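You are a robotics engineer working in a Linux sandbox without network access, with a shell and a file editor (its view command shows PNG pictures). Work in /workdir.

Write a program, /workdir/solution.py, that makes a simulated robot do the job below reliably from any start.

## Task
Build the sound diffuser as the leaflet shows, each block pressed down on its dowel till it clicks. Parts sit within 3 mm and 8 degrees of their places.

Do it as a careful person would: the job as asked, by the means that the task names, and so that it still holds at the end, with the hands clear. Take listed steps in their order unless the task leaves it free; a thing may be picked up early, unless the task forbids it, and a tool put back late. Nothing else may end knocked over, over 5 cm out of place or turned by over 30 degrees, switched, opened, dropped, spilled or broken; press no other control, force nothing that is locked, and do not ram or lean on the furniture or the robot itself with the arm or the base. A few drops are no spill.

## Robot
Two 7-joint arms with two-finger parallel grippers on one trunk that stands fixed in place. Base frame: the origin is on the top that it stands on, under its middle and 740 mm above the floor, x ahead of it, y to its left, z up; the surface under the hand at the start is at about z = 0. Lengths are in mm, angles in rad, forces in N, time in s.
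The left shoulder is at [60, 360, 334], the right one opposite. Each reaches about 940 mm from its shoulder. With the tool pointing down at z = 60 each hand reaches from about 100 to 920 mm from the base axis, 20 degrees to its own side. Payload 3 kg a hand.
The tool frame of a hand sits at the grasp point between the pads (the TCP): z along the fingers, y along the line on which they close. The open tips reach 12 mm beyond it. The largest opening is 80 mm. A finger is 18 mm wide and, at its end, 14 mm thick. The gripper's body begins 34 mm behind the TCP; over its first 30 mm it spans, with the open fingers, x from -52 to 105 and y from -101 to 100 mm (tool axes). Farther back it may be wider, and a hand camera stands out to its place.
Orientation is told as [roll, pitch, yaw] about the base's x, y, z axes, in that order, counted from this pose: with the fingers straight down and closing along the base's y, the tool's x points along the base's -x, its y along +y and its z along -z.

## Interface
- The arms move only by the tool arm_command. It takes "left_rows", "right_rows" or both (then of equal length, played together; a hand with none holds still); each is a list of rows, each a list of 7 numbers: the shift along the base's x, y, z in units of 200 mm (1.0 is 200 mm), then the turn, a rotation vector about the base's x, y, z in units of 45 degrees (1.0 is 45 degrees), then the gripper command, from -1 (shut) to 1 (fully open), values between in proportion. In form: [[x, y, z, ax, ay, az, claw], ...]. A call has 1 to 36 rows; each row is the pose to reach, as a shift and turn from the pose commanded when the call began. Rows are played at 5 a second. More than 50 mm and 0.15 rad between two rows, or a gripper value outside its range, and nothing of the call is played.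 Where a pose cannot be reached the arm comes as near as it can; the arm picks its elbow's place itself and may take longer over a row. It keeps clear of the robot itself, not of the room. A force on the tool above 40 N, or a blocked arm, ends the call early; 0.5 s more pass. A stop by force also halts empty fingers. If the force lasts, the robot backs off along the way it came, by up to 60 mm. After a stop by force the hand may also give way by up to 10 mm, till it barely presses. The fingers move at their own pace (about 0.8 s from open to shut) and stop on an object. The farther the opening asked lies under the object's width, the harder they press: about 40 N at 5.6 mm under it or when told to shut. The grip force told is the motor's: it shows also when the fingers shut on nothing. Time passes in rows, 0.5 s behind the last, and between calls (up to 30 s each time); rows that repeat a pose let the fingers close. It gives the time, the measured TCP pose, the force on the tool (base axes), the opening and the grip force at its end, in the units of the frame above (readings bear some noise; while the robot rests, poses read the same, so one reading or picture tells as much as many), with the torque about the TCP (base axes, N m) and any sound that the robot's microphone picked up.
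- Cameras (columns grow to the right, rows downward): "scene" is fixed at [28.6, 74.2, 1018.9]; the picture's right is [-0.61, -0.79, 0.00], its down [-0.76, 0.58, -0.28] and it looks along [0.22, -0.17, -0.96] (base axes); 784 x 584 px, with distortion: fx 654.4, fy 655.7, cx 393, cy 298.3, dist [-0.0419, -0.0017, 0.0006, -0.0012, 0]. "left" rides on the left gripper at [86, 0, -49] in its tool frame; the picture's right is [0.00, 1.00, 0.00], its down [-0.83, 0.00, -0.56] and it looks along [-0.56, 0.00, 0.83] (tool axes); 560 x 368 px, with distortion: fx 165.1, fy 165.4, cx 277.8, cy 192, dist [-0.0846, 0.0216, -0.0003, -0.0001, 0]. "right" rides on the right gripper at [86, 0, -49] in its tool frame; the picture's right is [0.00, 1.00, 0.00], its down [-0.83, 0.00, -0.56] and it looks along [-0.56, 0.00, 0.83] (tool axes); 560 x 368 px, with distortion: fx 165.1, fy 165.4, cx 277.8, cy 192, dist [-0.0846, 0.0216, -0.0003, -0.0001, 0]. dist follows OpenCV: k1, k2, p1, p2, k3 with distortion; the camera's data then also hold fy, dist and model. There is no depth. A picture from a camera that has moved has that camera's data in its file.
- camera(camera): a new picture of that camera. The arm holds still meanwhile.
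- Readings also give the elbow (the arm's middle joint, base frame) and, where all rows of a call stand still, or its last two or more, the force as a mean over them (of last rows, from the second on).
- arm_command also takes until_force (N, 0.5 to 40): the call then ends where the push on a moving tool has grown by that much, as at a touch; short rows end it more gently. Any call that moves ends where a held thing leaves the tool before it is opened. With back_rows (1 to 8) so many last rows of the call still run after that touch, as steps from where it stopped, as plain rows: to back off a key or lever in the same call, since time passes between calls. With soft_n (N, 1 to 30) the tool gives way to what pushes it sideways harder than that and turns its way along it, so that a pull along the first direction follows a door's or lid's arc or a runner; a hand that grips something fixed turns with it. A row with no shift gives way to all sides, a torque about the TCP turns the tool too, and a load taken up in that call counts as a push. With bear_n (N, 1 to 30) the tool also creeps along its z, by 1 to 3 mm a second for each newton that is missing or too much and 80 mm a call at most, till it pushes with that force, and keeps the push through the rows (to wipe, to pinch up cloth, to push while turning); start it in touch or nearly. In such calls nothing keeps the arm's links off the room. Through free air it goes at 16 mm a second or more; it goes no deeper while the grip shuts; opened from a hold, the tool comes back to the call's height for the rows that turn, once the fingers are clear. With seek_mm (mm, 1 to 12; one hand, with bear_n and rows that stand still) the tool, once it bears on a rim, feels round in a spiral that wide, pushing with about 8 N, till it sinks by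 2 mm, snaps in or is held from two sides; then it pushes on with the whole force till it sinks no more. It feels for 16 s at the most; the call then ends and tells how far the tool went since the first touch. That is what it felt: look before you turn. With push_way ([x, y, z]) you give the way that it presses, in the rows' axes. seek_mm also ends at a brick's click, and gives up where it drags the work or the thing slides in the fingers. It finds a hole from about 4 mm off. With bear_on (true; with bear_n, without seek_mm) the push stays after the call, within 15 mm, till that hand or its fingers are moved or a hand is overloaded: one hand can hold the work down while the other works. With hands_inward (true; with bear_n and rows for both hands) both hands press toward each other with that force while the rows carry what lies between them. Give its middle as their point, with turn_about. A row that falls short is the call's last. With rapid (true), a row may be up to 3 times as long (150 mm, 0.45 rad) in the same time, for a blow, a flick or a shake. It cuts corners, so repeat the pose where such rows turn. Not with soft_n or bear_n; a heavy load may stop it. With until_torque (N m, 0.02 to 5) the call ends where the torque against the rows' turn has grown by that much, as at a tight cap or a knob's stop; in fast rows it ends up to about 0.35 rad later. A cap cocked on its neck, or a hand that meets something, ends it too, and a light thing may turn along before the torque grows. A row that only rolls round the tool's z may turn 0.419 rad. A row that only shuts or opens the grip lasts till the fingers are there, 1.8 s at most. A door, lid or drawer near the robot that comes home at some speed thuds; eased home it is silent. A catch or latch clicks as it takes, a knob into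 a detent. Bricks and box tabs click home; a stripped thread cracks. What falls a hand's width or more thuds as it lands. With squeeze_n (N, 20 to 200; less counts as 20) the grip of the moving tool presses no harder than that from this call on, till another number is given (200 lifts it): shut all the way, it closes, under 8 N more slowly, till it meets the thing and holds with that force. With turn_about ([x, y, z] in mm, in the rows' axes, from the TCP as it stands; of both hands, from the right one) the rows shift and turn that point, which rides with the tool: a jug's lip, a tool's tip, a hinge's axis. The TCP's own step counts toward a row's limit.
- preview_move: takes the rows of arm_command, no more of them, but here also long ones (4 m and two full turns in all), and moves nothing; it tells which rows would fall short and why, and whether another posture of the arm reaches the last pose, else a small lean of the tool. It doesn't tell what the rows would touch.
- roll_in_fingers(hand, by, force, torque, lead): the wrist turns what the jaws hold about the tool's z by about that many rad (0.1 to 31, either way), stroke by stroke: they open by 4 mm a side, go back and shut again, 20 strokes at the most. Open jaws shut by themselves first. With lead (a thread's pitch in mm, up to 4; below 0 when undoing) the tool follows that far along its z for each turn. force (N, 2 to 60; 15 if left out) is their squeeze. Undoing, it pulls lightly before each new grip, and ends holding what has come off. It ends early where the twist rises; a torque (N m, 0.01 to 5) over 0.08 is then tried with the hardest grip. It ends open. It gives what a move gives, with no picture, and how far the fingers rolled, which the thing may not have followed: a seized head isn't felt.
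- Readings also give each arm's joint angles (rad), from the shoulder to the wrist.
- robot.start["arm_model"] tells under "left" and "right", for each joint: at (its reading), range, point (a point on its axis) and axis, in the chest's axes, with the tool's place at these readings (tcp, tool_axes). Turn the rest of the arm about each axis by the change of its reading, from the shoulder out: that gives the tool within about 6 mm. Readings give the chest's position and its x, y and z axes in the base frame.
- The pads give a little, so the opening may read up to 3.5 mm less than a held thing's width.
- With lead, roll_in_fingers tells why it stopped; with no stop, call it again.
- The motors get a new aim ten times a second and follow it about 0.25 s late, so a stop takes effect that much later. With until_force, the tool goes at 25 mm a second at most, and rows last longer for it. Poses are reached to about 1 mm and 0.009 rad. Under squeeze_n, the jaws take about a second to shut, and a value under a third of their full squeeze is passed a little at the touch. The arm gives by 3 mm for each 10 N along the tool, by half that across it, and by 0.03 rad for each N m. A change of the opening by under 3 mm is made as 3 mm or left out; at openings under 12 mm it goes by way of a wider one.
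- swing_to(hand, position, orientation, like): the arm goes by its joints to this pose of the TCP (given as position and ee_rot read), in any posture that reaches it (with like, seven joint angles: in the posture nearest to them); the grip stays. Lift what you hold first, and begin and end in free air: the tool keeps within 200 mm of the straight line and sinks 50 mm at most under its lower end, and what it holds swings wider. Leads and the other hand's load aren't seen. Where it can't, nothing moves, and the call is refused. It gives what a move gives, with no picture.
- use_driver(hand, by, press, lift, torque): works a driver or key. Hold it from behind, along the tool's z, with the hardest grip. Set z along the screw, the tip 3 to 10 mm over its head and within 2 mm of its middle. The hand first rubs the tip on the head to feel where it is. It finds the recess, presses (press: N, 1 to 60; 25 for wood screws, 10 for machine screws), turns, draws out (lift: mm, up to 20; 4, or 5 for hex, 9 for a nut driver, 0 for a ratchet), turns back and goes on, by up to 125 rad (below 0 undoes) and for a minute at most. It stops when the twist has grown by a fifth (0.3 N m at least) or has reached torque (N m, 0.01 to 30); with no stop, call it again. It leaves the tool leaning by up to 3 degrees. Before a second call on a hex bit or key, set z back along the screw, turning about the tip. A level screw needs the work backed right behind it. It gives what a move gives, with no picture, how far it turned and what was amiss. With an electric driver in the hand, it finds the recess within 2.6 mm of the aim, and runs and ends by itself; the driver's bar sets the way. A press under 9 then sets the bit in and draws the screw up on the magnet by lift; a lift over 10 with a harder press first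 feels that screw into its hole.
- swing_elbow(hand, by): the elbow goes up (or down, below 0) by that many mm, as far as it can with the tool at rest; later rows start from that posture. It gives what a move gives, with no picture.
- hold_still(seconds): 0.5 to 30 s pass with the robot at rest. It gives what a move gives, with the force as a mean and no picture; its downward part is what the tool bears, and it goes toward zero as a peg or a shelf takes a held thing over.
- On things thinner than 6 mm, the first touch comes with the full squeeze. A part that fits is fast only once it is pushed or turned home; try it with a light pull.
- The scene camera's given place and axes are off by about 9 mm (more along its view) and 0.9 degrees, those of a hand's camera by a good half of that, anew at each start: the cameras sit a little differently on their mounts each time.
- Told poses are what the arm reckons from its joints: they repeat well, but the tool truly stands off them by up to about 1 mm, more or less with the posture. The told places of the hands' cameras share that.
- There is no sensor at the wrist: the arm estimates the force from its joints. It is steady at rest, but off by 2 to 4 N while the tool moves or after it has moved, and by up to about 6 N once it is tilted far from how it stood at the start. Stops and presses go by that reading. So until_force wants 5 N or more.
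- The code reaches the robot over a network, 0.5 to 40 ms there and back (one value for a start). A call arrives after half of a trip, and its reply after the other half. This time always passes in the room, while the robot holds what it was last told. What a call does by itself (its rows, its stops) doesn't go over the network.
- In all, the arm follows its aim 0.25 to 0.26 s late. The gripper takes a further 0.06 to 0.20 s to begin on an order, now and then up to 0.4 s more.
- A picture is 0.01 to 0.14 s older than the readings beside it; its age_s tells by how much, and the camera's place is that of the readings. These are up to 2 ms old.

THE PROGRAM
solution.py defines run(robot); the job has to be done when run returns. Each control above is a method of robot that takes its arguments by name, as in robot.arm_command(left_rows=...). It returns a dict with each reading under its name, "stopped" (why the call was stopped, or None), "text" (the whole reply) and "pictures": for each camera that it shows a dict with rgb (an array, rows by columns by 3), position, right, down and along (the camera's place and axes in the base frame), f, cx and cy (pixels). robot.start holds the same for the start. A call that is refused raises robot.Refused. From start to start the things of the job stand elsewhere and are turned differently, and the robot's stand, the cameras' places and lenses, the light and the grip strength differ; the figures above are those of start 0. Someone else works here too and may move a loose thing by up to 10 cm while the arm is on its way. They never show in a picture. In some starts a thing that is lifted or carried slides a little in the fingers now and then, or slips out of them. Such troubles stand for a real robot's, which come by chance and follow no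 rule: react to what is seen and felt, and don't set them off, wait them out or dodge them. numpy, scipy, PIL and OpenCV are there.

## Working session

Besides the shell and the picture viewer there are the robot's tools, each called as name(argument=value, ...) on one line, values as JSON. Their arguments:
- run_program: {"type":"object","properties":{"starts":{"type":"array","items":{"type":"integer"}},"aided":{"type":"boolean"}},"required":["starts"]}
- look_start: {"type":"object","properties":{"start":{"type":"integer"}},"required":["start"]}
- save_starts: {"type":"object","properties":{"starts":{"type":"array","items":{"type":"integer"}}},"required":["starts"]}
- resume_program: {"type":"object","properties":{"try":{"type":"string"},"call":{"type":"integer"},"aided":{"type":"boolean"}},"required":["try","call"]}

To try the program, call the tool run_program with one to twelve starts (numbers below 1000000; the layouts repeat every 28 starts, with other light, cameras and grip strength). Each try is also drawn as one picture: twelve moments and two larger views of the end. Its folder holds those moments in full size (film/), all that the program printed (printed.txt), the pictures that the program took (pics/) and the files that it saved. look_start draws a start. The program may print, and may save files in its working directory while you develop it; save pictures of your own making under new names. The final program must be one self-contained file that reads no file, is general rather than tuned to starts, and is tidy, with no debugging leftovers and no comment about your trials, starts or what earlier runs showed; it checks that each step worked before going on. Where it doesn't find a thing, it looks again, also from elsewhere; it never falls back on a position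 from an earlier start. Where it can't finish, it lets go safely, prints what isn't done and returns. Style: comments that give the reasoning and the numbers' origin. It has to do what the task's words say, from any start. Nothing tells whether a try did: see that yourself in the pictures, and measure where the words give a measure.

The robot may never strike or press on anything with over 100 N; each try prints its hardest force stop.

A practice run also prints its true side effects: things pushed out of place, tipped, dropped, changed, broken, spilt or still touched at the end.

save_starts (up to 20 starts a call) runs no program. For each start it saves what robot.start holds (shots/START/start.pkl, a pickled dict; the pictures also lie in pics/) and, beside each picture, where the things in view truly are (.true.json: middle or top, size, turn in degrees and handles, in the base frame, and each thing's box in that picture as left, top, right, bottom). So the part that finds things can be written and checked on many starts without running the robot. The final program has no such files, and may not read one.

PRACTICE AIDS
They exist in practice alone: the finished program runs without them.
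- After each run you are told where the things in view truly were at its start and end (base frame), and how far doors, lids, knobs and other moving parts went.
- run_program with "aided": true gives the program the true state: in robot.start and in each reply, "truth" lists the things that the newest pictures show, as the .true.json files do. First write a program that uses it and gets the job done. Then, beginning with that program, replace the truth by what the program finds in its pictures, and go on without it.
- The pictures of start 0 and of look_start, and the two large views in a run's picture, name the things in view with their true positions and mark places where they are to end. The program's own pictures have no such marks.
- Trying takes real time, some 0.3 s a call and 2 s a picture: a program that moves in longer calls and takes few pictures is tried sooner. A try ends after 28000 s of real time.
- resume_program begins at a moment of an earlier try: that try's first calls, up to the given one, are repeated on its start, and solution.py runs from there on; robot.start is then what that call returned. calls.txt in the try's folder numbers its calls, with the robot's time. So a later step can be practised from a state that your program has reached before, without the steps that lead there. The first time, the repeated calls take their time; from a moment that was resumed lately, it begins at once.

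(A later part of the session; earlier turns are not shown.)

run_program(starts=[51,43,48,42,60,30,33,37,38,47,53,56], aided=true)

```text
start 51: the program ran to its end; ended at 1494 s after 711 calls; force stops 0; side effects: none; picture: runs/026_start51/film.png
truly, at the start (base frame, mm): diffuser backboard middle [263.0, -52.0, 17.0], turned -91.0 degrees; pale wooden block middle [224.0, 213.0, 17.0], turned 114.0 degrees; pale wooden block middle [210.0, -250.0, 17.0], turned -87.0 degrees; pale wooden block middle [122.0, 151.0, 13.0], turned -173.0 degrees; pale wooden block middle [210.0, -325.0, 17.0], turned -88.0 degrees; honey wooden block middle [210.0, -400.0, 29.0], turned -89.0 degrees; honey wooden block middle [64.0, 93.0, 19.0], turned -94.0 degrees; honey wooden block middle [285.0, -250.0, 29.0], turned -86.0 degrees; honey wooden block middle [285.0, 270.0, 29.0], turned -92.0 degrees; honey wooden block middle [285.0, 195.0, 29.0], turned -92.0 degrees; red wooden block middle [285.0, -325.0, 42.0], turned -86.0 degrees; red wooden block middle [285.0, 120.0, 42.0], turned -93.0 degrees; red wooden block middle [285.0, -400.0, 42.0], turned -89.0 degrees; red wooden block middle [360.0, -250.0, 42.0], turned -88.0 degrees; dark wooden block middle [360.0, 270.0, 54.0], turned -94.0 degrees; dark wooden block middle [360.0, -325.0, 54.0], turned -87.0 degrees
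truly, at the end (base frame, mm): diffuser backboard middle [262.0, -49.0, 17.0], turned -91.0 degrees; pale wooden block middle [211.0, -49.0, 33.0], turned 89.0 degrees; pale wooden block middle [288.0, -128.0, 33.0], turned -91.0 degrees; pale wooden block middle [250.0, 29.0, 33.0], turned 179.0 degrees; pale wooden block middle [328.0, -50.0, 33.0], turned 0.0 degrees; honey wooden block middle [210.0, -88.0, 45.0], turned -90.0 degrees; honey wooden block middle [211.0, -10.0, 45.0], turned -90.0 degrees; honey wooden block middle [327.0, -128.0, 45.0], turned -91.0 degrees; honey wooden block middle [289.0, -50.0, 45.0], turned 90.0 degrees; honey wooden block middle [328.0, 28.0, 45.0], turned 0.0 degrees; red wooden block middle [289.0, 28.0, 58.0], turned 0.0 degrees; red wooden block middle [250.0, -10.0, 58.0], turned 180.0 degrees; red wooden block middle [249.0, -127.0, 58.0], turned 0.0 degrees; red wooden block middle [327.0, -89.0, 58.0], turned -90.0 degrees; dark wooden block middle [211.0, 29.0, 70.0], turned -90.0 degrees; dark wooden block middle [288.0, -89.0, 70.0], turned -90.0 degrees
Done: every block has clicked onto its dowel.

start 43: the program ran to its end; ended at 1411 s after 741 calls; force stops 0; side effects: none; picture: runs/026_start43/film.png
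truly, at the start (base frame, mm): diffuser backboard middle [274.0, -65.0, 17.0], turned -90.0 degrees; pale wooden block middle [216.0, 213.0, 17.0], turned -73.0 degrees; pale wooden block middle [210.0, -250.0, 17.0], turned -87.0 degrees; pale wooden block middle [131.0, 167.0, 13.0], turned -171.0 degrees; pale wooden block middle [210.0, -325.0, 17.0], turned -88.0 degrees; honey wooden block middle [210.0, -400.0, 29.0], turned -89.0 degrees; honey wooden block middle [107.0, 85.0, 19.0], turned -127.0 degrees; honey wooden block middle [285.0, -250.0, 29.0], turned -86.0 degrees; honey wooden block middle [269.0, 268.0, 29.0], turned -80.0 degrees; honey wooden block middle [285.0, 195.0, 29.0], turned -80.0 degrees; red wooden block middle [285.0, -325.0, 42.0], turned -86.0 degrees; red wooden block middle [301.0, 122.0, 42.0], turned -81.0 degrees; red wooden block middle [285.0, -400.0, 42.0], turned -89.0 degrees; red wooden block middle [360.0, -250.0, 42.0], turned -88.0 degrees; dark wooden block middle [343.0, 284.0, 54.0], turned -82.0 degrees; dark wooden block middle [360.0, -325.0, 54.0], turned -87.0 degrees
truly, at the end (base frame, mm): diffuser backboard middle [275.0, -68.0, 17.0], turned -90.0 degrees; pale wooden block middle [263.0, 10.0, 33.0], turned 180.0 degrees; pale wooden block middle [302.0, -146.0, 33.0], turned -90.0 degrees; pale wooden block middle [224.0, -68.0, 33.0], turned 180.0 degrees; pale wooden block middle [341.0, -68.0, 33.0], turned 0.0 degrees; honey wooden block middle [341.0, 10.0, 45.0], turned -180.0 degrees; honey wooden block middle [224.0, -29.0, 45.0], turned -180.0 degrees; honey wooden block middle [341.0, -146.0, 45.0], turned -90.0 degrees; honey wooden block middle [302.0, -68.0, 45.0], turned 0.0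 degrees; honey wooden block middle [224.0, -107.0, 45.0], turned -180.0 degrees; red wooden block middle [263.0, -29.0, 58.0], turned -90.0 degrees; red wooden block middle [302.0, 10.0, 58.0], turned -91.0 degrees; red wooden block middle [263.0, -146.0, 58.0], turned 0.0 degrees; red wooden block middle [341.0, -107.0, 58.0], turned -90.0 degrees; dark wooden block middle [224.0, -146.0, 70.0], turned -90.0 degrees; dark wooden block middle [263.0, -68.0, 70.0], turned -90.0 degrees
a red block is no longer where it was; looking again
Done: every block has clicked onto its dowel.

start 48: the program ran to its end; ended at 1966 s after 1119 calls; force stops 0; side effects: none; picture: runs/026_start48/film.png
truly, at the start (base frame, mm): diffuser backboard middle [278.0, -68.0, 17.0], turned -95.0 degrees; pale wooden block middle [140.0, 232.0, 13.0], turned 95.0 degrees; pale wooden block middle [210.0, -250.0, 17.0], turned -87.0 degrees; pale wooden block middle [141.0, 155.0, 13.0], turned -82.0 degrees; pale wooden block middle [210.0, -325.0, 17.0], turned -88.0 degrees; honey wooden block middle [210.0, -400.0, 29.0], turned -89.0 degrees; honey wooden block middle [201.0, 178.0, 23.0], turned -2.0 degrees; honey wooden block middle [285.0, -250.0, 29.0], turned -86.0 degrees; honey wooden block middle [285.0, 270.0, 29.0], turned -92.0 degrees; honey wooden block middle [285.0, 195.0, 29.0], turned -92.0 degrees; red wooden block middle [285.0, -325.0, 42.0], turned -86.0 degrees; red wooden block middle [285.0, 120.0, 42.0], turned -93.0 degrees; red wooden block middle [285.0, -400.0, 42.0], turned -89.0 degrees; red wooden block middle [360.0, -250.0, 42.0], turned -88.0 degrees; dark wooden block middle [360.0, 270.0, 54.0], turned -94.0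 degrees; dark wooden block middle [360.0, -325.0, 54.0], turned -87.0 degrees
truly, at the end (base frame, mm): diffuser backboard middle [278.0, -69.0, 17.0], turned -95.0 degrees; pale wooden block middle [344.0, -75.0, 33.0], turned 86.0 degrees; pale wooden block middle [298.0, -149.0, 33.0], turned 175.0 degrees; pale wooden block middle [227.0, -65.0, 33.0], turned -95.0 degrees; pale wooden block middle [273.0, 10.0, 33.0], turned -95.0 degrees; honey wooden block middle [305.0, -72.0, 45.0], turned -95.0 degrees; honey wooden block middle [337.0, -153.0, 45.0], turned -95.0 degrees; honey wooden block middle [224.0, -104.0, 45.0], turned -95.0 degrees; honey wooden block middle [351.0, 3.0, 45.0], turned -5.0 degrees; honey wooden block middle [231.0, -26.0, 45.0], turned -5.0 degrees; red wooden block middle [312.0, 6.0, 58.0], turned -5.0 degrees; red wooden block middle [270.0, -29.0, 58.0], turned -95.0 degrees; red wooden block middle [260.0, -146.0, 58.0], turned -5.0 degrees; red wooden block middle [341.0, -114.0, 58.0], turned -95.0 degrees; dark wooden block middle [234.0, 13.0, 70.0], turned -95.0 degrees; dark wooden block middle [302.0, -110.0, 70.0], turned -95.0 degrees
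the hand met something on its way down to a pale block; looking again
a block slipped out of the fingers; looking again
a pale block had to be dragged into the open; looking again
a pale block had to be dragged into the open; looking again
a block slipped out of the fingers; looking again
a block slipped out of the fingers; looking again
EXC!
it found no way there; nothing moved; looking again
Done: every block has clicked onto its dowel.

start 42: the program ran to its end; ended at 1666 s after 899 calls; force stops 3, the hardest at 40 N; side effects: none; picture: runs/026_start42/film.png
truly, at the start (base frame, mm): diffuser backboard middle [251.0, -60.0, 17.0], turned -93.0 degrees; pale wooden block middle [216.0, 136.0, 17.0], turned 141.0 degrees; pale wooden block middle [210.0, -250.0, 17.0], turned -87.0 degrees; pale wooden block middle [210.0, -325.0, 17.0], turned -88.0 degrees; honey wooden block middle [210.0, -400.0, 29.0], turned -89.0 degrees; honey wooden block middle [197.0, 205.0, 23.0], turned -3.0 degrees; honey wooden block middle [285.0, -250.0, 29.0], turned -86.0 degrees; honey wooden block middle [285.0, 270.0, 29.0], turned -92.0 degrees; honey wooden block middle [285.0, 195.0, 29.0], turned -92.0 degrees; red wooden block middle [285.0, -325.0, 42.0], turned -86.0 degrees; red wooden block middle [285.0, 120.0, 42.0], turned -93.0 degrees; red wooden block middle [285.0, -400.0, 42.0], turned -89.0 degrees; red wooden block middle [360.0, -250.0, 42.0], turned -88.0 degrees; dark wooden block middle [360.0, 270.0, 54.0], turned -94.0 degrees; dark wooden block middle [360.0, -325.0, 54.0], turned -87.0 degrees; dark wooden block middle [360.0, 195.0, 54.0], turned -90.0 degrees
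truly, at the end (base frame, mm): diffuser backboard middle [251.0, -63.0, 17.0], turned -92.0 degrees; pale wooden block middle [242.0, 15.0, 33.0], turned 178.0 degrees; pale wooden block middle [317.0, -65.0, 33.0], turned 178.0 degrees; pale wooden block middle [200.0, -61.0, 33.0], turned 178.0 degrees; pale wooden block middle [275.0, -142.0, 33.0], turned -92.0 degrees; honey wooden block middle [278.0, -64.0, 45.0], turned -92.0 degrees; honey wooden block middle [201.0, -22.0, 45.0], turned -2.0 degrees; honey wooden block middle [314.0, -143.0, 45.0], turned 88.0 degrees; honey wooden block middle [319.0, 13.0, 45.0], turned -2.0 degrees; honey wooden block middle [198.0, -100.0, 45.0], turned 178.0 degrees; red wooden block middle [236.0, -141.0, 58.0], turned -2.0 degrees; red wooden block middle [281.0, 14.0, 58.0], turned -92.0 degrees; red wooden block middle [240.0, -24.0, 58.0], turned -92.0 degrees; red wooden block middle [315.0, -104.0, 58.0], turned -92.0 degrees; dark wooden block middle [203.0, 17.0, 70.0], turned -92.0 degrees; dark wooden block middle [276.0, -103.0, 70.0], turned -92.0 degrees
a pale block is no longer where it was; looking again
a block slipped out of the fingers; looking again
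a dark block did not click; looking again
Done: every block has clicked onto its dowel.

start 60: the program ran to its end; ended at 1395 s after 684 calls; force stops 0; side effects: none; picture: runs/026_start60/film.png
truly, at the start (base frame, mm): diffuser backboard middle [277.0, -76.0, 17.0], turned -89.0 degrees; pale wooden block middle [213.0, 204.0, 17.0], turned -163.0 degrees; pale wooden block middle [210.0, -250.0, 17.0], turned -87.0 degrees; pale wooden block middle [116.0, 196.0, 13.0], turned 28.0 degrees; pale wooden block middle [210.0, -325.0, 17.0], turned -88.0 degrees; honey wooden block middle [210.0, -400.0, 29.0], turned -89.0 degrees; honey wooden block middle [285.0, -250.0, 29.0], turned -86.0 degrees; honey wooden block middle [289.0, 271.0, 29.0], turned -90.0 degrees; honey wooden block middle [291.0, 196.0, 29.0], turned -90.0 degrees; red wooden block middle [285.0, -325.0, 42.0], turned -86.0 degrees; red wooden block middle [294.0, 121.0, 42.0], turned -92.0 degrees; red wooden block middle [285.0, -400.0, 42.0], turned -89.0 degrees; red wooden block middle [360.0, -250.0, 42.0], turned -88.0 degrees; dark wooden block middle [364.0, 274.0, 54.0], turned -92.0 degrees; dark wooden block middle [360.0, -325.0, 54.0], turned -87.0 degrees; dark wooden block middle [366.0, 199.0, 54.0], turned -88.0 degrees
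truly, at the end (base frame, mm): diffuser backboard middle [271.0, -73.0, 17.0], turned -89.0 degrees; pale wooden block middle [258.0, 4.0, 33.0], turned 90.0 degrees; pale wooden block middle [299.0, -151.0, 33.0], turned -89.0 degrees; pale wooden block middle [220.0, -74.0, 33.0], turned 1.0 degrees; pale wooden block middle [337.0, -73.0, 33.0], turned 1.0 degrees; honey wooden block middle [220.0, -113.0, 45.0], turned 90.0 degrees; honey wooden block middle [220.0, -35.0, 45.0], turned -89.0 degrees; honey wooden block middle [338.0, -151.0, 45.0], turned -90.0 degrees; honey wooden block middle [336.0, 5.0, 45.0], turned 1.0 degrees; honey wooden block middle [298.0, -73.0, 45.0], turned -90.0 degrees; red wooden block middle [259.0, -35.0, 58.0], turned 1.0 degrees; red wooden block middle [297.0, 5.0, 58.0], turned -90.0 degrees; red wooden block middle [260.0, -152.0, 58.0], turned -179.0 degrees; red wooden block middle [337.0, -112.0, 58.0], turned -90.0 degrees; dark wooden block middle [219.0, 4.0, 70.0], turned -89.0 degrees; dark wooden block middle [298.0, -112.0, 70.0], turned -90.0 degrees
Done: every block has clicked onto its dowel.

start 30: the program ran to its end; ended at 1040 s after 625 calls; force stops 1, the hardest at 40 N; side effects: none; picture: runs/026_start30/film.png
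truly, at the start (base frame, mm): diffuser backboard middle [247.0, 39.0, 17.0], turned -90.0 degrees; pale wooden block middle [43.0, 223.0, 13.0], turned 171.0 degrees; pale wooden block middle [210.0, -150.0, 17.0], turned -87.0 degrees; pale wooden block middle [220.0, 299.0, 17.0], turned -116.0 degrees; pale wooden block middle [210.0, -225.0, 17.0], turned -88.0 degrees; honey wooden block middle [210.0, -300.0, 29.0], turned -89.0 degrees; honey wooden block middle [210.0, 220.0, 29.0], turned -94.0 degrees; honey wooden block middle [285.0, -150.0, 29.0], turned -86.0 degrees; honey wooden block middle [285.0, 370.0, 29.0], turned -92.0 degrees; honey wooden block middle [285.0, 295.0, 29.0], turned -92.0 degrees; red wooden block middle [285.0, -225.0, 42.0], turned -86.0 degrees; red wooden block middle [285.0, 220.0, 42.0], turned -93.0 degrees; red wooden block middle [285.0, -300.0, 42.0], turned -89.0 degrees; red wooden block middle [360.0, -150.0, 42.0], turned -88.0 degrees; dark wooden block middle [360.0, 370.0, 54.0], turned -94.0 degrees; dark wooden block middle [360.0, -225.0, 54.0], turned -87.0 degrees
truly, at the end (base frame, mm): diffuser backboard middle [247.0, 43.0, 17.0], turned -88.0 degrees; pale wooden block middle [233.0, 121.0, 33.0], turned -178.0 degrees; pale wooden block middle [196.0, 42.0, 33.0], turned -88.0 degrees; pale wooden block middle [313.0, 45.0, 33.0], turned -178.0 degrees; pale wooden block middle [276.0, -34.0, 33.0], turned -88.0 degrees; honey wooden block middle [315.0, -33.0, 45.0], turned -88.0 degrees; honey wooden block middle [311.0, 123.0, 45.0], turned -88.0 degrees; honey wooden block middle [197.0, 3.0, 45.0], turned -88.0 degrees; honey wooden block middle [274.0, 44.0, 45.0], turned 2.0 degrees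; honey wooden block middle [195.0, 81.0, 45.0], turned -89.0 degrees; red wooden block middle [237.0, -35.0, 58.0], turned -88.0 degrees; red wooden block middle [272.0, 122.0, 58.0], turned -179.0 degrees; red wooden block middle [234.0, 82.0, 58.0], turned -88.0 degrees; red wooden block middle [314.0, 6.0, 58.0], turned -88.0 degrees; dark wooden block middle [235.0, 43.0, 70.0], turned -178.0 degrees; dark wooden block middle [275.0, 5.0, 70.0], turned -88.0 degrees
a pale block is no longer where it was; looking again
Done: every block has clicked onto its dowel.

start 33: the program ran to its end; ended at 3499 s after 1782 calls; force stops 1, the hardest at 40 N; side effects: none; picture: runs/026_start33/film.png
truly, at the start (base frame, mm): diffuser backboard middle [262.0, -62.0, 17.0], turned -90.0 degrees; pale wooden block middle [215.0, 194.0, 17.0], turned 75.0 degrees; pale wooden block middle [210.0, -250.0, 17.0], turned -87.0 degrees; pale wooden block middle [117.0, 190.0, 13.0], turned 117.0 degrees; pale wooden block middle [210.0, -325.0, 17.0], turned -88.0 degrees; honey wooden block middle [210.0, -400.0, 29.0], turned -89.0 degrees; honey wooden block middle [235.0, 104.0, 23.0], turned -6.0 degrees; honey wooden block middle [285.0, -250.0, 29.0], turned -86.0 degrees; honey wooden block middle [291.0, 270.0, 29.0], turned -92.0 degrees; honey wooden block middle [291.0, 195.0, 29.0], turned -92.0 degrees; red wooden block middle [285.0, -325.0, 42.0], turned -86.0 degrees; red wooden block middle [291.0, 120.0, 42.0], turned -94.0 degrees; red wooden block middle [285.0, -400.0, 42.0], turned -89.0 degrees; red wooden block middle [360.0, -250.0, 42.0], turned -88.0 degrees; dark wooden block middle [366.0, 270.0, 54.0], turned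 -94.0 degrees; dark wooden block middle [360.0, -325.0, 54.0], turned -87.0 degrees
truly, at the end (base frame, mm): diffuser backboard middle [259.0, -64.0, 17.0], turned -90.0 degrees; pale wooden block middle [208.0, -64.0, 33.0], turned 90.0 degrees; pale wooden block middle [286.0, -142.0, 33.0], turned -90.0 degrees; pale wooden block middle [246.0, 14.0, 33.0], turned 90.0 degrees; pale wooden block middle [325.0, -64.0, 33.0], turned 180.0 degrees; honey wooden block middle [208.0, -103.0, 45.0], turned 90.0 degrees; honey wooden block middle [207.0, -25.0, 45.0], turned 0.0 degrees; honey wooden block middle [325.0, -142.0, 45.0], turned -90.0 degrees; honey wooden block middle [324.0, 14.0, 45.0], turned -90.0 degrees; honey wooden block middle [286.0, -64.0, 45.0], turned -91.0 degrees; red wooden block middle [246.0, -25.0, 58.0], turned 1.0 degrees; red wooden block middle [285.0, 14.0, 58.0], turned -90.0 degrees; red wooden block middle [422.0, 260.0, 28.0], turned -91.0 degrees; red wooden block middle [325.0, -103.0, 58.0], turned -90.0 degrees; dark wooden block middle [362.0, 271.0, 54.0], turned -92.0 degrees; dark wooden block middle [360.0, -325.0, 54.0], turned -87.0 degrees
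a block slipped out of the fingers; looking again
no red block can be taken; looking again
no red block can be taken; looking again
no red block can be taken; looking again
no red block can be taken; looking again
a red block is no longer where it was; looking again
no red block can be taken; looking again
no red block can be taken; looking again
no red block can be taken; looking again
no red block can be taken; looking again
no red block can be taken; looking again
no red block can be taken; looking again
Stopping: the red blocks could not all be put on.
Not done: dark block in row 1, column 2, dark block in row 2, column 4, dark block in row 3, column 3, red block in row 3, column 5, dark block in row 4, column 1, dark block in row 4, column 5

start 37: the program ran to its end; ended at 1703 s after 881 calls; force stops 0; side effects: none; picture: runs/026_start37/film.png
truly, at the start (base frame, mm): diffuser backboard middle [259.0, -63.0, 17.0], turned -87.0 degrees; pale wooden block middle [210.0, -250.0, 17.0], turned -87.0 degrees; pale wooden block middle [210.0, 195.0, 17.0], turned -94.0 degrees; pale wooden block middle [210.0, -325.0, 17.0], turned -88.0 degrees; honey wooden block middle [210.0, -400.0, 29.0], turned -89.0 degrees; honey wooden block middle [285.0, -250.0, 29.0], turned -86.0 degrees; honey wooden block middle [285.0, 270.0, 29.0], turned -92.0 degrees; honey wooden block middle [285.0, 195.0, 29.0], turned -92.0 degrees; red wooden block middle [285.0, -325.0, 42.0], turned -86.0 degrees; red wooden block middle [285.0, 120.0, 42.0], turned -93.0 degrees; red wooden block middle [285.0, -400.0, 42.0], turned -89.0 degrees; red wooden block middle [360.0, -250.0, 42.0], turned -88.0 degrees; dark wooden block middle [360.0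, 270.0, 54.0], turned -94.0 degrees; dark wooden block middle [360.0, -325.0, 54.0], turned -87.0 degrees; dark wooden block middle [360.0, 195.0, 54.0], turned -90.0 degrees; dark wooden block middle [360.0, 120.0, 54.0], turned -93.0 degrees
truly, at the end (base frame, mm): diffuser backboard middle [258.0, -64.0, 17.0], turned -87.0 degrees; pale wooden block middle [324.0, -60.0, 33.0], turned -177.0 degrees; pale wooden block middle [290.0, -140.0, 33.0], turned -87.0 degrees; pale wooden block middle [242.0, 13.0, 33.0], turned -87.0 degrees; pale wooden block middle [207.0, -67.0, 33.0], turned 4.0 degrees; honey wooden block middle [285.0, -62.0, 45.0], turned -176.0 degrees; honey wooden block middle [329.0, -138.0, 45.0], turned -87.0 degrees; honey wooden block middle [210.0, -106.0, 45.0], turned -87.0 degrees; honey wooden block middle [320.0, 18.0, 45.0], turned -86.0 degrees; honey wooden block middle [205.0, -28.0, 45.0], turned -87.0 degrees; red wooden block middle [244.0, -26.0, 58.0], turned 3.0 degrees; red wooden block middle [251.0, -142.0, 58.0], turned -177.0 degrees; red wooden block middle [281.0, 16.0, 58.0], turned -87.0 degrees; red wooden block middle [327.0, -99.0, 58.0], turned -87.0 degrees; dark wooden block middle [203.0, 11.0, 70.0], turned -86.0 degrees; dark wooden block middle [288.0, -101.0, 70.0], turned -87.0 degrees
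a block slipped out of the fingers; looking again
a block slipped out of the fingers; looking again
a block slipped out of the fingers; looking again
a block slipped out of the fingers; looking again
Done: every block has clicked onto its dowel.

start 38: the program ran to its end; ended at 1417 s after 805 calls; force stops 0; side effects: none; picture: runs/026_start38/film.png
truly, at the start (base frame, mm): diffuser backboard middle [274.0, -58.0, 17.0], turned -91.0 degrees; pale wooden block middle [126.0, 229.0, 13.0], turned -7.0 degrees; pale wooden block middle [210.0, -250.0, 17.0], turned -87.0 degrees; pale wooden block middle [125.0, 95.0, 13.0], turned -67.0 degrees; pale wooden block middle [210.0, -325.0, 17.0], turned -88.0 degrees; honey wooden block middle [210.0, -400.0, 29.0], turned -89.0 degrees; honey wooden block middle [195.0, 191.0, 23.0], turned -79.0 degrees; honey wooden block middle [285.0, -250.0, 29.0], turned -86.0 degrees; honey wooden block middle [285.0, 270.0, 29.0], turned -92.0 degrees; honey wooden block middle [285.0, 195.0, 29.0], turned -92.0 degrees; red wooden block middle [285.0, -325.0, 42.0], turned -86.0 degrees; red wooden block middle [285.0, 120.0, 42.0], turned -93.0 degrees; red wooden block middle [285.0, -400.0, 42.0], turned -89.0 degrees; red wooden block middle [360.0, -250.0, 42.0], turned -88.0 degrees; dark wooden block middle [360.0, 270.0, 54.0], turned -94.0 degrees; dark wooden block middle [360.0, -325.0, 54.0], turned -87.0 degrees
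truly, at the end (base frame, mm): diffuser backboard middle [274.0, -59.0, 17.0], turned -91.0 degrees; pale wooden block middle [340.0, -61.0, 33.0], turned -2.0 degrees; pale wooden block middle [299.0, -138.0, 33.0], turned -92.0 degrees; pale wooden block middle [223.0, -58.0, 33.0], turned -92.0 degrees; pale wooden block middle [264.0, 19.0, 33.0], turned -2.0 degrees; honey wooden block middle [222.0, -97.0, 45.0], turned 88.0 degrees; honey wooden block middle [224.0, -19.0, 45.0], turned -2.0 degrees; honey wooden block middle [338.0, -139.0, 45.0], turned -91.0 degrees; honey wooden block middle [342.0, 17.0, 45.0], turned -2.0 degrees; honey wooden block middle [301.0, -60.0, 45.0], turned -92.0 degrees; red wooden block middle [263.0, -20.0, 58.0], turned -1.0 degrees; red wooden block middle [303.0, 18.0, 58.0], turned -92.0 degrees; red wooden block middle [260.0, -137.0, 58.0], turned -2.0 degrees; red wooden block middle [339.0, -100.0, 58.0], turned -92.0 degrees; dark wooden block middle [221.0, -136.0, 70.0], turned -92.0 degrees; dark wooden block middle [262.0, -59.0, 70.0], turned -92.0 degrees
the hand met something on its way down to a honey block; looking again
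a honey block is no longer where it was; looking again
a dark block did not click; looking again
Done: every block has clicked onto its dowel.

start 47: the program ran to its end; ended at 2046 s after 961 calls; force stops 0; side effects: none; picture: runs/026_start47/film.png
truly, at the start (base frame, mm): diffuser backboard middle [252.0, -17.0, 17.0], turned -95.0 degrees; pale wooden block middle [210.0, -200.0, 17.0], turned -87.0 degrees; pale wooden block middle [210.0, -275.0, 17.0], turned -88.0 degrees; honey wooden block middle [210.0, -350.0, 29.0], turned -89.0 degrees; honey wooden block middle [285.0, -200.0, 29.0], turned -86.0 degrees; honey wooden block middle [285.0, 320.0, 29.0], turned -92.0 degrees; honey wooden block middle [285.0, 245.0, 29.0], turned -92.0 degrees; red wooden block middle [285.0, -275.0, 42.0], turned -86.0 degrees; red wooden block middle [285.0, 170.0, 42.0], turned -93.0 degrees; red wooden block middle [285.0, -350.0, 42.0], turned -89.0 degrees; red wooden block middle [360.0, -200.0, 42.0], turned -88.0 degrees; dark wooden block middle [360.0, 320.0, 54.0], turned -94.0 degrees; dark wooden block middle [360.0, -275.0, 54.0], turned -87.0 degrees; dark wooden block middle [360.0, 245.0, 54.0], turned -90.0 degrees; dark wooden block middle [360.0, 170.0, 54.0], turned -93.0 degrees; dark wooden block middle [360.0, -350.0, 54.0], turned -86.0 degrees
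truly, at the end (base frame, mm): diffuser backboard middle [249.0, -19.0, 17.0], turned -94.0 degrees; pale wooden block middle [315.0, -23.0, 33.0], turned 176.0 degrees; pale wooden block middle [270.0, -98.0, 33.0], turned -94.0 degrees; pale wooden block middle [198.0, -15.0, 33.0], turned 176.0 degrees; pale wooden block middle [243.0, 60.0, 33.0], turned -94.0 degrees; honey wooden block middle [276.0, -21.0, 45.0], turned -95.0 degrees; honey wooden block middle [309.0, -101.0, 45.0], turned -94.0 degrees; honey wooden block middle [195.0, -54.0, 45.0], turned -94.0 degrees; honey wooden block middle [321.0, 54.0, 45.0], turned -4.0 degrees; honey wooden block middle [201.0, 24.0, 45.0], turned -94.0 degrees; red wooden block middle [282.0, 57.0, 58.0], turned -94.0 degrees; red wooden block middle [312.0, -62.0, 58.0], turned -94.0 degrees; dark wooden block middle [318.0, 15.0, 70.0], turned -94.0 degrees
a pale block is no longer where it was; looking again
the hand met something on its way down to a pale block; looking again
a block slipped out of the fingers; looking again
a block slipped out of the fingers; looking again
Done: every block has clicked onto its dowel.

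start 53: the program ran to its end; ended at 1388 s after 748 calls; force stops 0; side effects: none; picture: runs/026_start53/film.png
truly, at the start (base frame, mm): diffuser backboard middle [256.0, -58.0, 17.0], turned -94.0 degrees; pale wooden block middle [224.0, 222.0, 17.0], turned -60.0 degrees; pale wooden block middle [210.0, -250.0, 17.0], turned -87.0 degrees; pale wooden block middle [65.0, 145.0, 13.0], turned 53.0 degrees; pale wooden block middle [210.0, -325.0, 17.0], turned -88.0 degrees; honey wooden block middle [210.0, -400.0, 29.0], turned -89.0 degrees; honey wooden block middle [122.0, 224.0, 19.0], turned -111.0 degrees; honey wooden block middle [285.0, -250.0, 29.0], turned -86.0 degrees; honey wooden block middle [291.0, 274.0, 29.0], turned -91.0 degrees; honey wooden block middle [291.0, 199.0, 29.0], turned -92.0 degrees; red wooden block middle [285.0, -325.0, 42.0], turned -86.0 degrees; red wooden block middle [291.0, 124.0, 42.0], turned -93.0 degrees; red wooden block middle [285.0, -400.0, 42.0], turned -89.0 degrees; red wooden block middle [360.0, -250.0, 42.0], turned -88.0 degrees; dark wooden block middle [366.0, 274.0, 54.0], turned -94.0 degrees; dark wooden block middle [360.0, -325.0, 54.0], turned -87.0 degrees
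truly, at the end (base frame, mm): diffuser backboard middle [256.0, -55.0, 17.0], turned -94.0 degrees; pale wooden block middle [322.0, -60.0, 33.0], turned -4.0 degrees; pale wooden block middle [278.0, -135.0, 33.0], turned -94.0 degrees; pale wooden block middle [250.0, 24.0, 33.0], turned 86.0 degrees; pale wooden block middle [205.0, -52.0, 33.0], turned -94.0 degrees; honey wooden block middle [202.0, -90.0, 45.0], turned 176.0 degrees; honey wooden block middle [208.0, -13.0, 45.0], turned -94.0 degrees; honey wooden block middle [316.0, -138.0, 45.0], turned -94.0 degrees; honey wooden block middle [283.0, -57.0, 45.0], turned 86.0 degrees; honey wooden block middle [327.0, 18.0, 45.0], turned -4.0 degrees; red wooden block middle [288.0, 21.0, 58.0], turned -4.0 degrees; red wooden block middle [319.0, -99.0, 58.0], turned 176.0 degrees; red wooden block middle [247.0, -15.0, 58.0], turned -94.0 degrees; red wooden block middle [239.0, -132.0, 58.0], turned -93.0 degrees; dark wooden block middle [211.0, 26.0, 70.0], turned -93.0 degrees; dark wooden block middle [280.0, -96.0, 70.0], turned -94.0 degrees
a red block is no longer where it was; looking again
EXC!
it found no way there; nothing moved; looking again
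Done: every block has clicked onto its dowel.

start 56: the program ran to its end; ended at 1438 s after 710 calls; force stops 3, the hardest at 48 N; side effects: none; picture: runs/026_start56/film.png
truly, at the start (base frame, mm): diffuser backboard middle [256.0, -70.0, 17.0], turned -92.0 degrees; pale wooden block middle [137.0, 233.0, 13.0], turned 128.0 degrees; pale wooden block middle [210.0, -250.0, 17.0], turned -87.0 degrees; pale wooden block middle [212.0, 146.0, 17.0], turned -82.0 degrees; pale wooden block middle [210.0, -325.0, 17.0], turned -88.0 degrees; honey wooden block middle [210.0, -400.0, 29.0], turned -89.0 degrees; honey wooden block middle [130.0, 98.0, 19.0], turned -147.0 degrees; honey wooden block middle [285.0, -250.0, 29.0], turned -86.0 degrees; honey wooden block middle [285.0, 270.0, 29.0], turned -92.0 degrees; honey wooden block middle [285.0, 195.0, 29.0], turned -92.0 degrees; red wooden block middle [285.0, -325.0, 42.0], turned -86.0 degrees; red wooden block middle [285.0, 120.0, 42.0], turned -93.0 degrees; red wooden block middle [285.0, -400.0, 42.0], turned -89.0 degrees; red wooden block middle [360.0, -250.0, 42.0], turned -88.0 degrees; dark wooden block middle [360.0, 270.0, 54.0], turned -94.0 degrees; dark wooden block middle [360.0, -325.0, 54.0], turned -87.0 degrees
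truly, at the end (base frame, mm): diffuser backboard middle [254.0, -71.0, 17.0], turned -93.0 degrees; pale wooden block middle [320.0, -74.0, 33.0], turned 87.0 degrees; pale wooden block middle [277.0, -150.0, 33.0], turned -93.0 degrees; pale wooden block middle [246.0, 8.0, 33.0], turned -3.0 degrees; pale wooden block middle [203.0, -68.0, 33.0], turned -93.0 degrees; honey wooden block middle [205.0, -29.0, 45.0], turned 177.0 degrees; honey wooden block middle [316.0, -152.0, 45.0], turned -93.0 degrees; honey wooden block middle [201.0, -107.0, 45.0], turned -93.0 degrees; honey wooden block middle [324.0, 4.0, 45.0], turned -2.0 degrees; honey wooden block middle [281.0, -72.0, 45.0], turned -93.0 degrees; red wooden block middle [244.0, -31.0, 58.0], turned -3.0 degrees; red wooden block middle [285.0, 6.0, 58.0], turned -93.0 degrees; red wooden block middle [238.0, -148.0, 58.0], turned -3.0 degrees; red wooden block middle [318.0, -113.0, 58.0], turned -92.0 degrees; dark wooden block middle [207.0, 10.0, 70.0], turned -92.0 degrees; dark wooden block middle [279.0, -111.0, 70.0], turned -93.0 degrees
a dark block did not click; looking again
Done: every block has clicked onto its dowel.
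```

```bash
cd /workdir; cat dev/cl.py; cd dev; python cl.py '026*'; cd ..; grep -c "heard: pop" runs/026*/trace.txt; grep -c thud runs/026*/trace.txt; grep -c CAMHEARD runs/026*/trace.txt; grep -A14 "^EXC" runs/026*/trace.txt | cut -c1-220
```

```text
import re,glob,sys,numpy as np,collections
for pat in sys.argv[1:]:
    R=collections.defaultdict(list); Z=[]
    for f in sorted(glob.glob(f'runs/{pat}*/trace.txt')):
        for l in open(f):
            if 'heard: snap' in l:
                k=re.search(r"\{(.*?)[,}]",l); F=[float(x) for x in re.search(r" F \[([^\]]*)\]",l)[1].split()]
                R[(k[1] if k else '')+' LIMIT'*('limit' in l)].append(F[2])
            m=re.match(r"  BIAS \w+ (\w+) tilt \S+ kin \[([^\]]*)\]",l)
            if m: Z.append(float(m[2].split()[2]))
    print(pat,'slides',np.histogram(Z,[-9,1,2,3,4,9])[0])
    for k,v in sorted(R.items()): print('  ',k,len(v),'Fz pct',np.percentile(v,[0,5,25,50,75,100]).round(1))
026* slides [0 0 0 0 0]
runs/026_start30/trace.txt:1
runs/026_start33/trace.txt:0
runs/026_start37/trace.txt:0
runs/026_start38/trace.txt:1
runs/026_start42/trace.txt:1
runs/026_start43/trace.txt:0
runs/026_start47/trace.txt:0
runs/026_start48/trace.txt:0
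runs/026_start51/trace.txt:0
runs/026_start53/trace.txt:0
runs/026_start56/trace.txt:1
runs/026_start60/trace.txt:0
runs/026_start30/trace.txt:0
runs/026_start33/trace.txt:0
runs/026_start37/trace.txt:0
runs/026_start38/trace.txt:0
runs/026_start42/trace.txt:0
runs/026_start43/trace.txt:0
runs/026_start47/trace.txt:0
runs/026_start48/trace.txt:0
runs/026_start51/trace.txt:0
runs/026_start53/trace.txt:0
runs/026_start56/trace.txt:0
runs/026_start60/trace.txt:0
runs/026_start30/trace.txt:0
runs/026_start33/trace.txt:0
runs/026_start37/trace.txt:0
runs/026_start38/trace.txt:0
runs/026_start42/trace.txt:0
runs/026_start43/trace.txt:0
runs/026_start47/trace.txt:0
runs/026_start48/trace.txt:0
runs/026_start51/trace.txt:0
runs/026_start53/trace.txt:0
runs/026_start56/trace.txt:0
runs/026_start60/trace.txt:0
runs/026_start48/trace.txt:EXC Traceback (most recent call last):
runs/026_start48/trace.txt-  File "solution.py", line 1750, in build
runs/026_start48/trace.txt-    self.advance(kind)
runs/026_start48/trace.txt-    ~~~~~~~~~~~~^^^^^^
runs/026_start48/trace.txt-  File "solution.py", line 1725, in advance
runs/026_start48/trace.txt-    for move in filter(self.checked, itertools.islice(moves, 150)):
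runs/026_start48/trace.txt-                ~~~~~~^^^^^^^^^^^^^^^^^^^^^^^^^^^^^^^^^^^^^^^^^^^^
runs/026_start48/trace.txt-  File "solution.py", line 1488, in checked
runs/026_start48/trace.txt-    self.use(arm, grip.pose)
runs/026_start48/trace.txt-    ~~~~~~~~^^^^^^^^^^^^^^^^
runs/026_start48/trace.txt-  File "solution.py", line 1318, in use
runs/026_start48/trace.txt-    self.park(other, work)
runs/026_start48/trace.txt-    ~~~~~~~~~^^^^^^^^^^^^^
runs/026_start48/trace.txt-  File "solution.py", line 1307, in park
runs/026_start48/trace.txt-    arm.swing(np.array([first, lean, third, 1.85 - lean * np.cos(third), 0, 1.3, 0]))
--
runs/026_start53/trace.txt:EXC Traceback (most recent call last):
runs/026_start53/trace.txt-  File "solution.py", line 1750, in build
runs/026_start53/trace.txt-    self.advance(kind)
runs/026_start53/trace.txt-    ~~~~~~~~~~~~^^^^^^
runs/026_start53/trace.txt-  File "solution.py", line 1725, in advance
runs/026_start53/trace.txt-    for move in filter(self.checked, itertools.islice(moves, 150)):
runs/026_start53/trace.txt-                ~~~~~~^^^^^^^^^^^^^^^^^^^^^^^^^^^^^^^^^^^^^^^^^^^^
runs/026_start53/trace.txt-  File "solution.py", line 1488, in checked
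runs/026_start53/trace.txt-    self.use(arm, grip.pose)
runs/026_start53/trace.txt-    ~~~~~~~~^^^^^^^^^^^^^^^^
runs/026_start53/trace.txt-  File "solution.py", line 1318, in use
runs/026_start53/trace.txt-    self.park(other, work)
runs/026_start53/trace.txt-    ~~~~~~~~~^^^^^^^^^^^^^
runs/026_start53/trace.txt-  File "solution.py", line 1307, in park
runs/026_start53/trace.txt-    arm.swing(np.array([first, lean, third, 1.85 - lean * np.cos(third), 0, 1.3, 0]))
```

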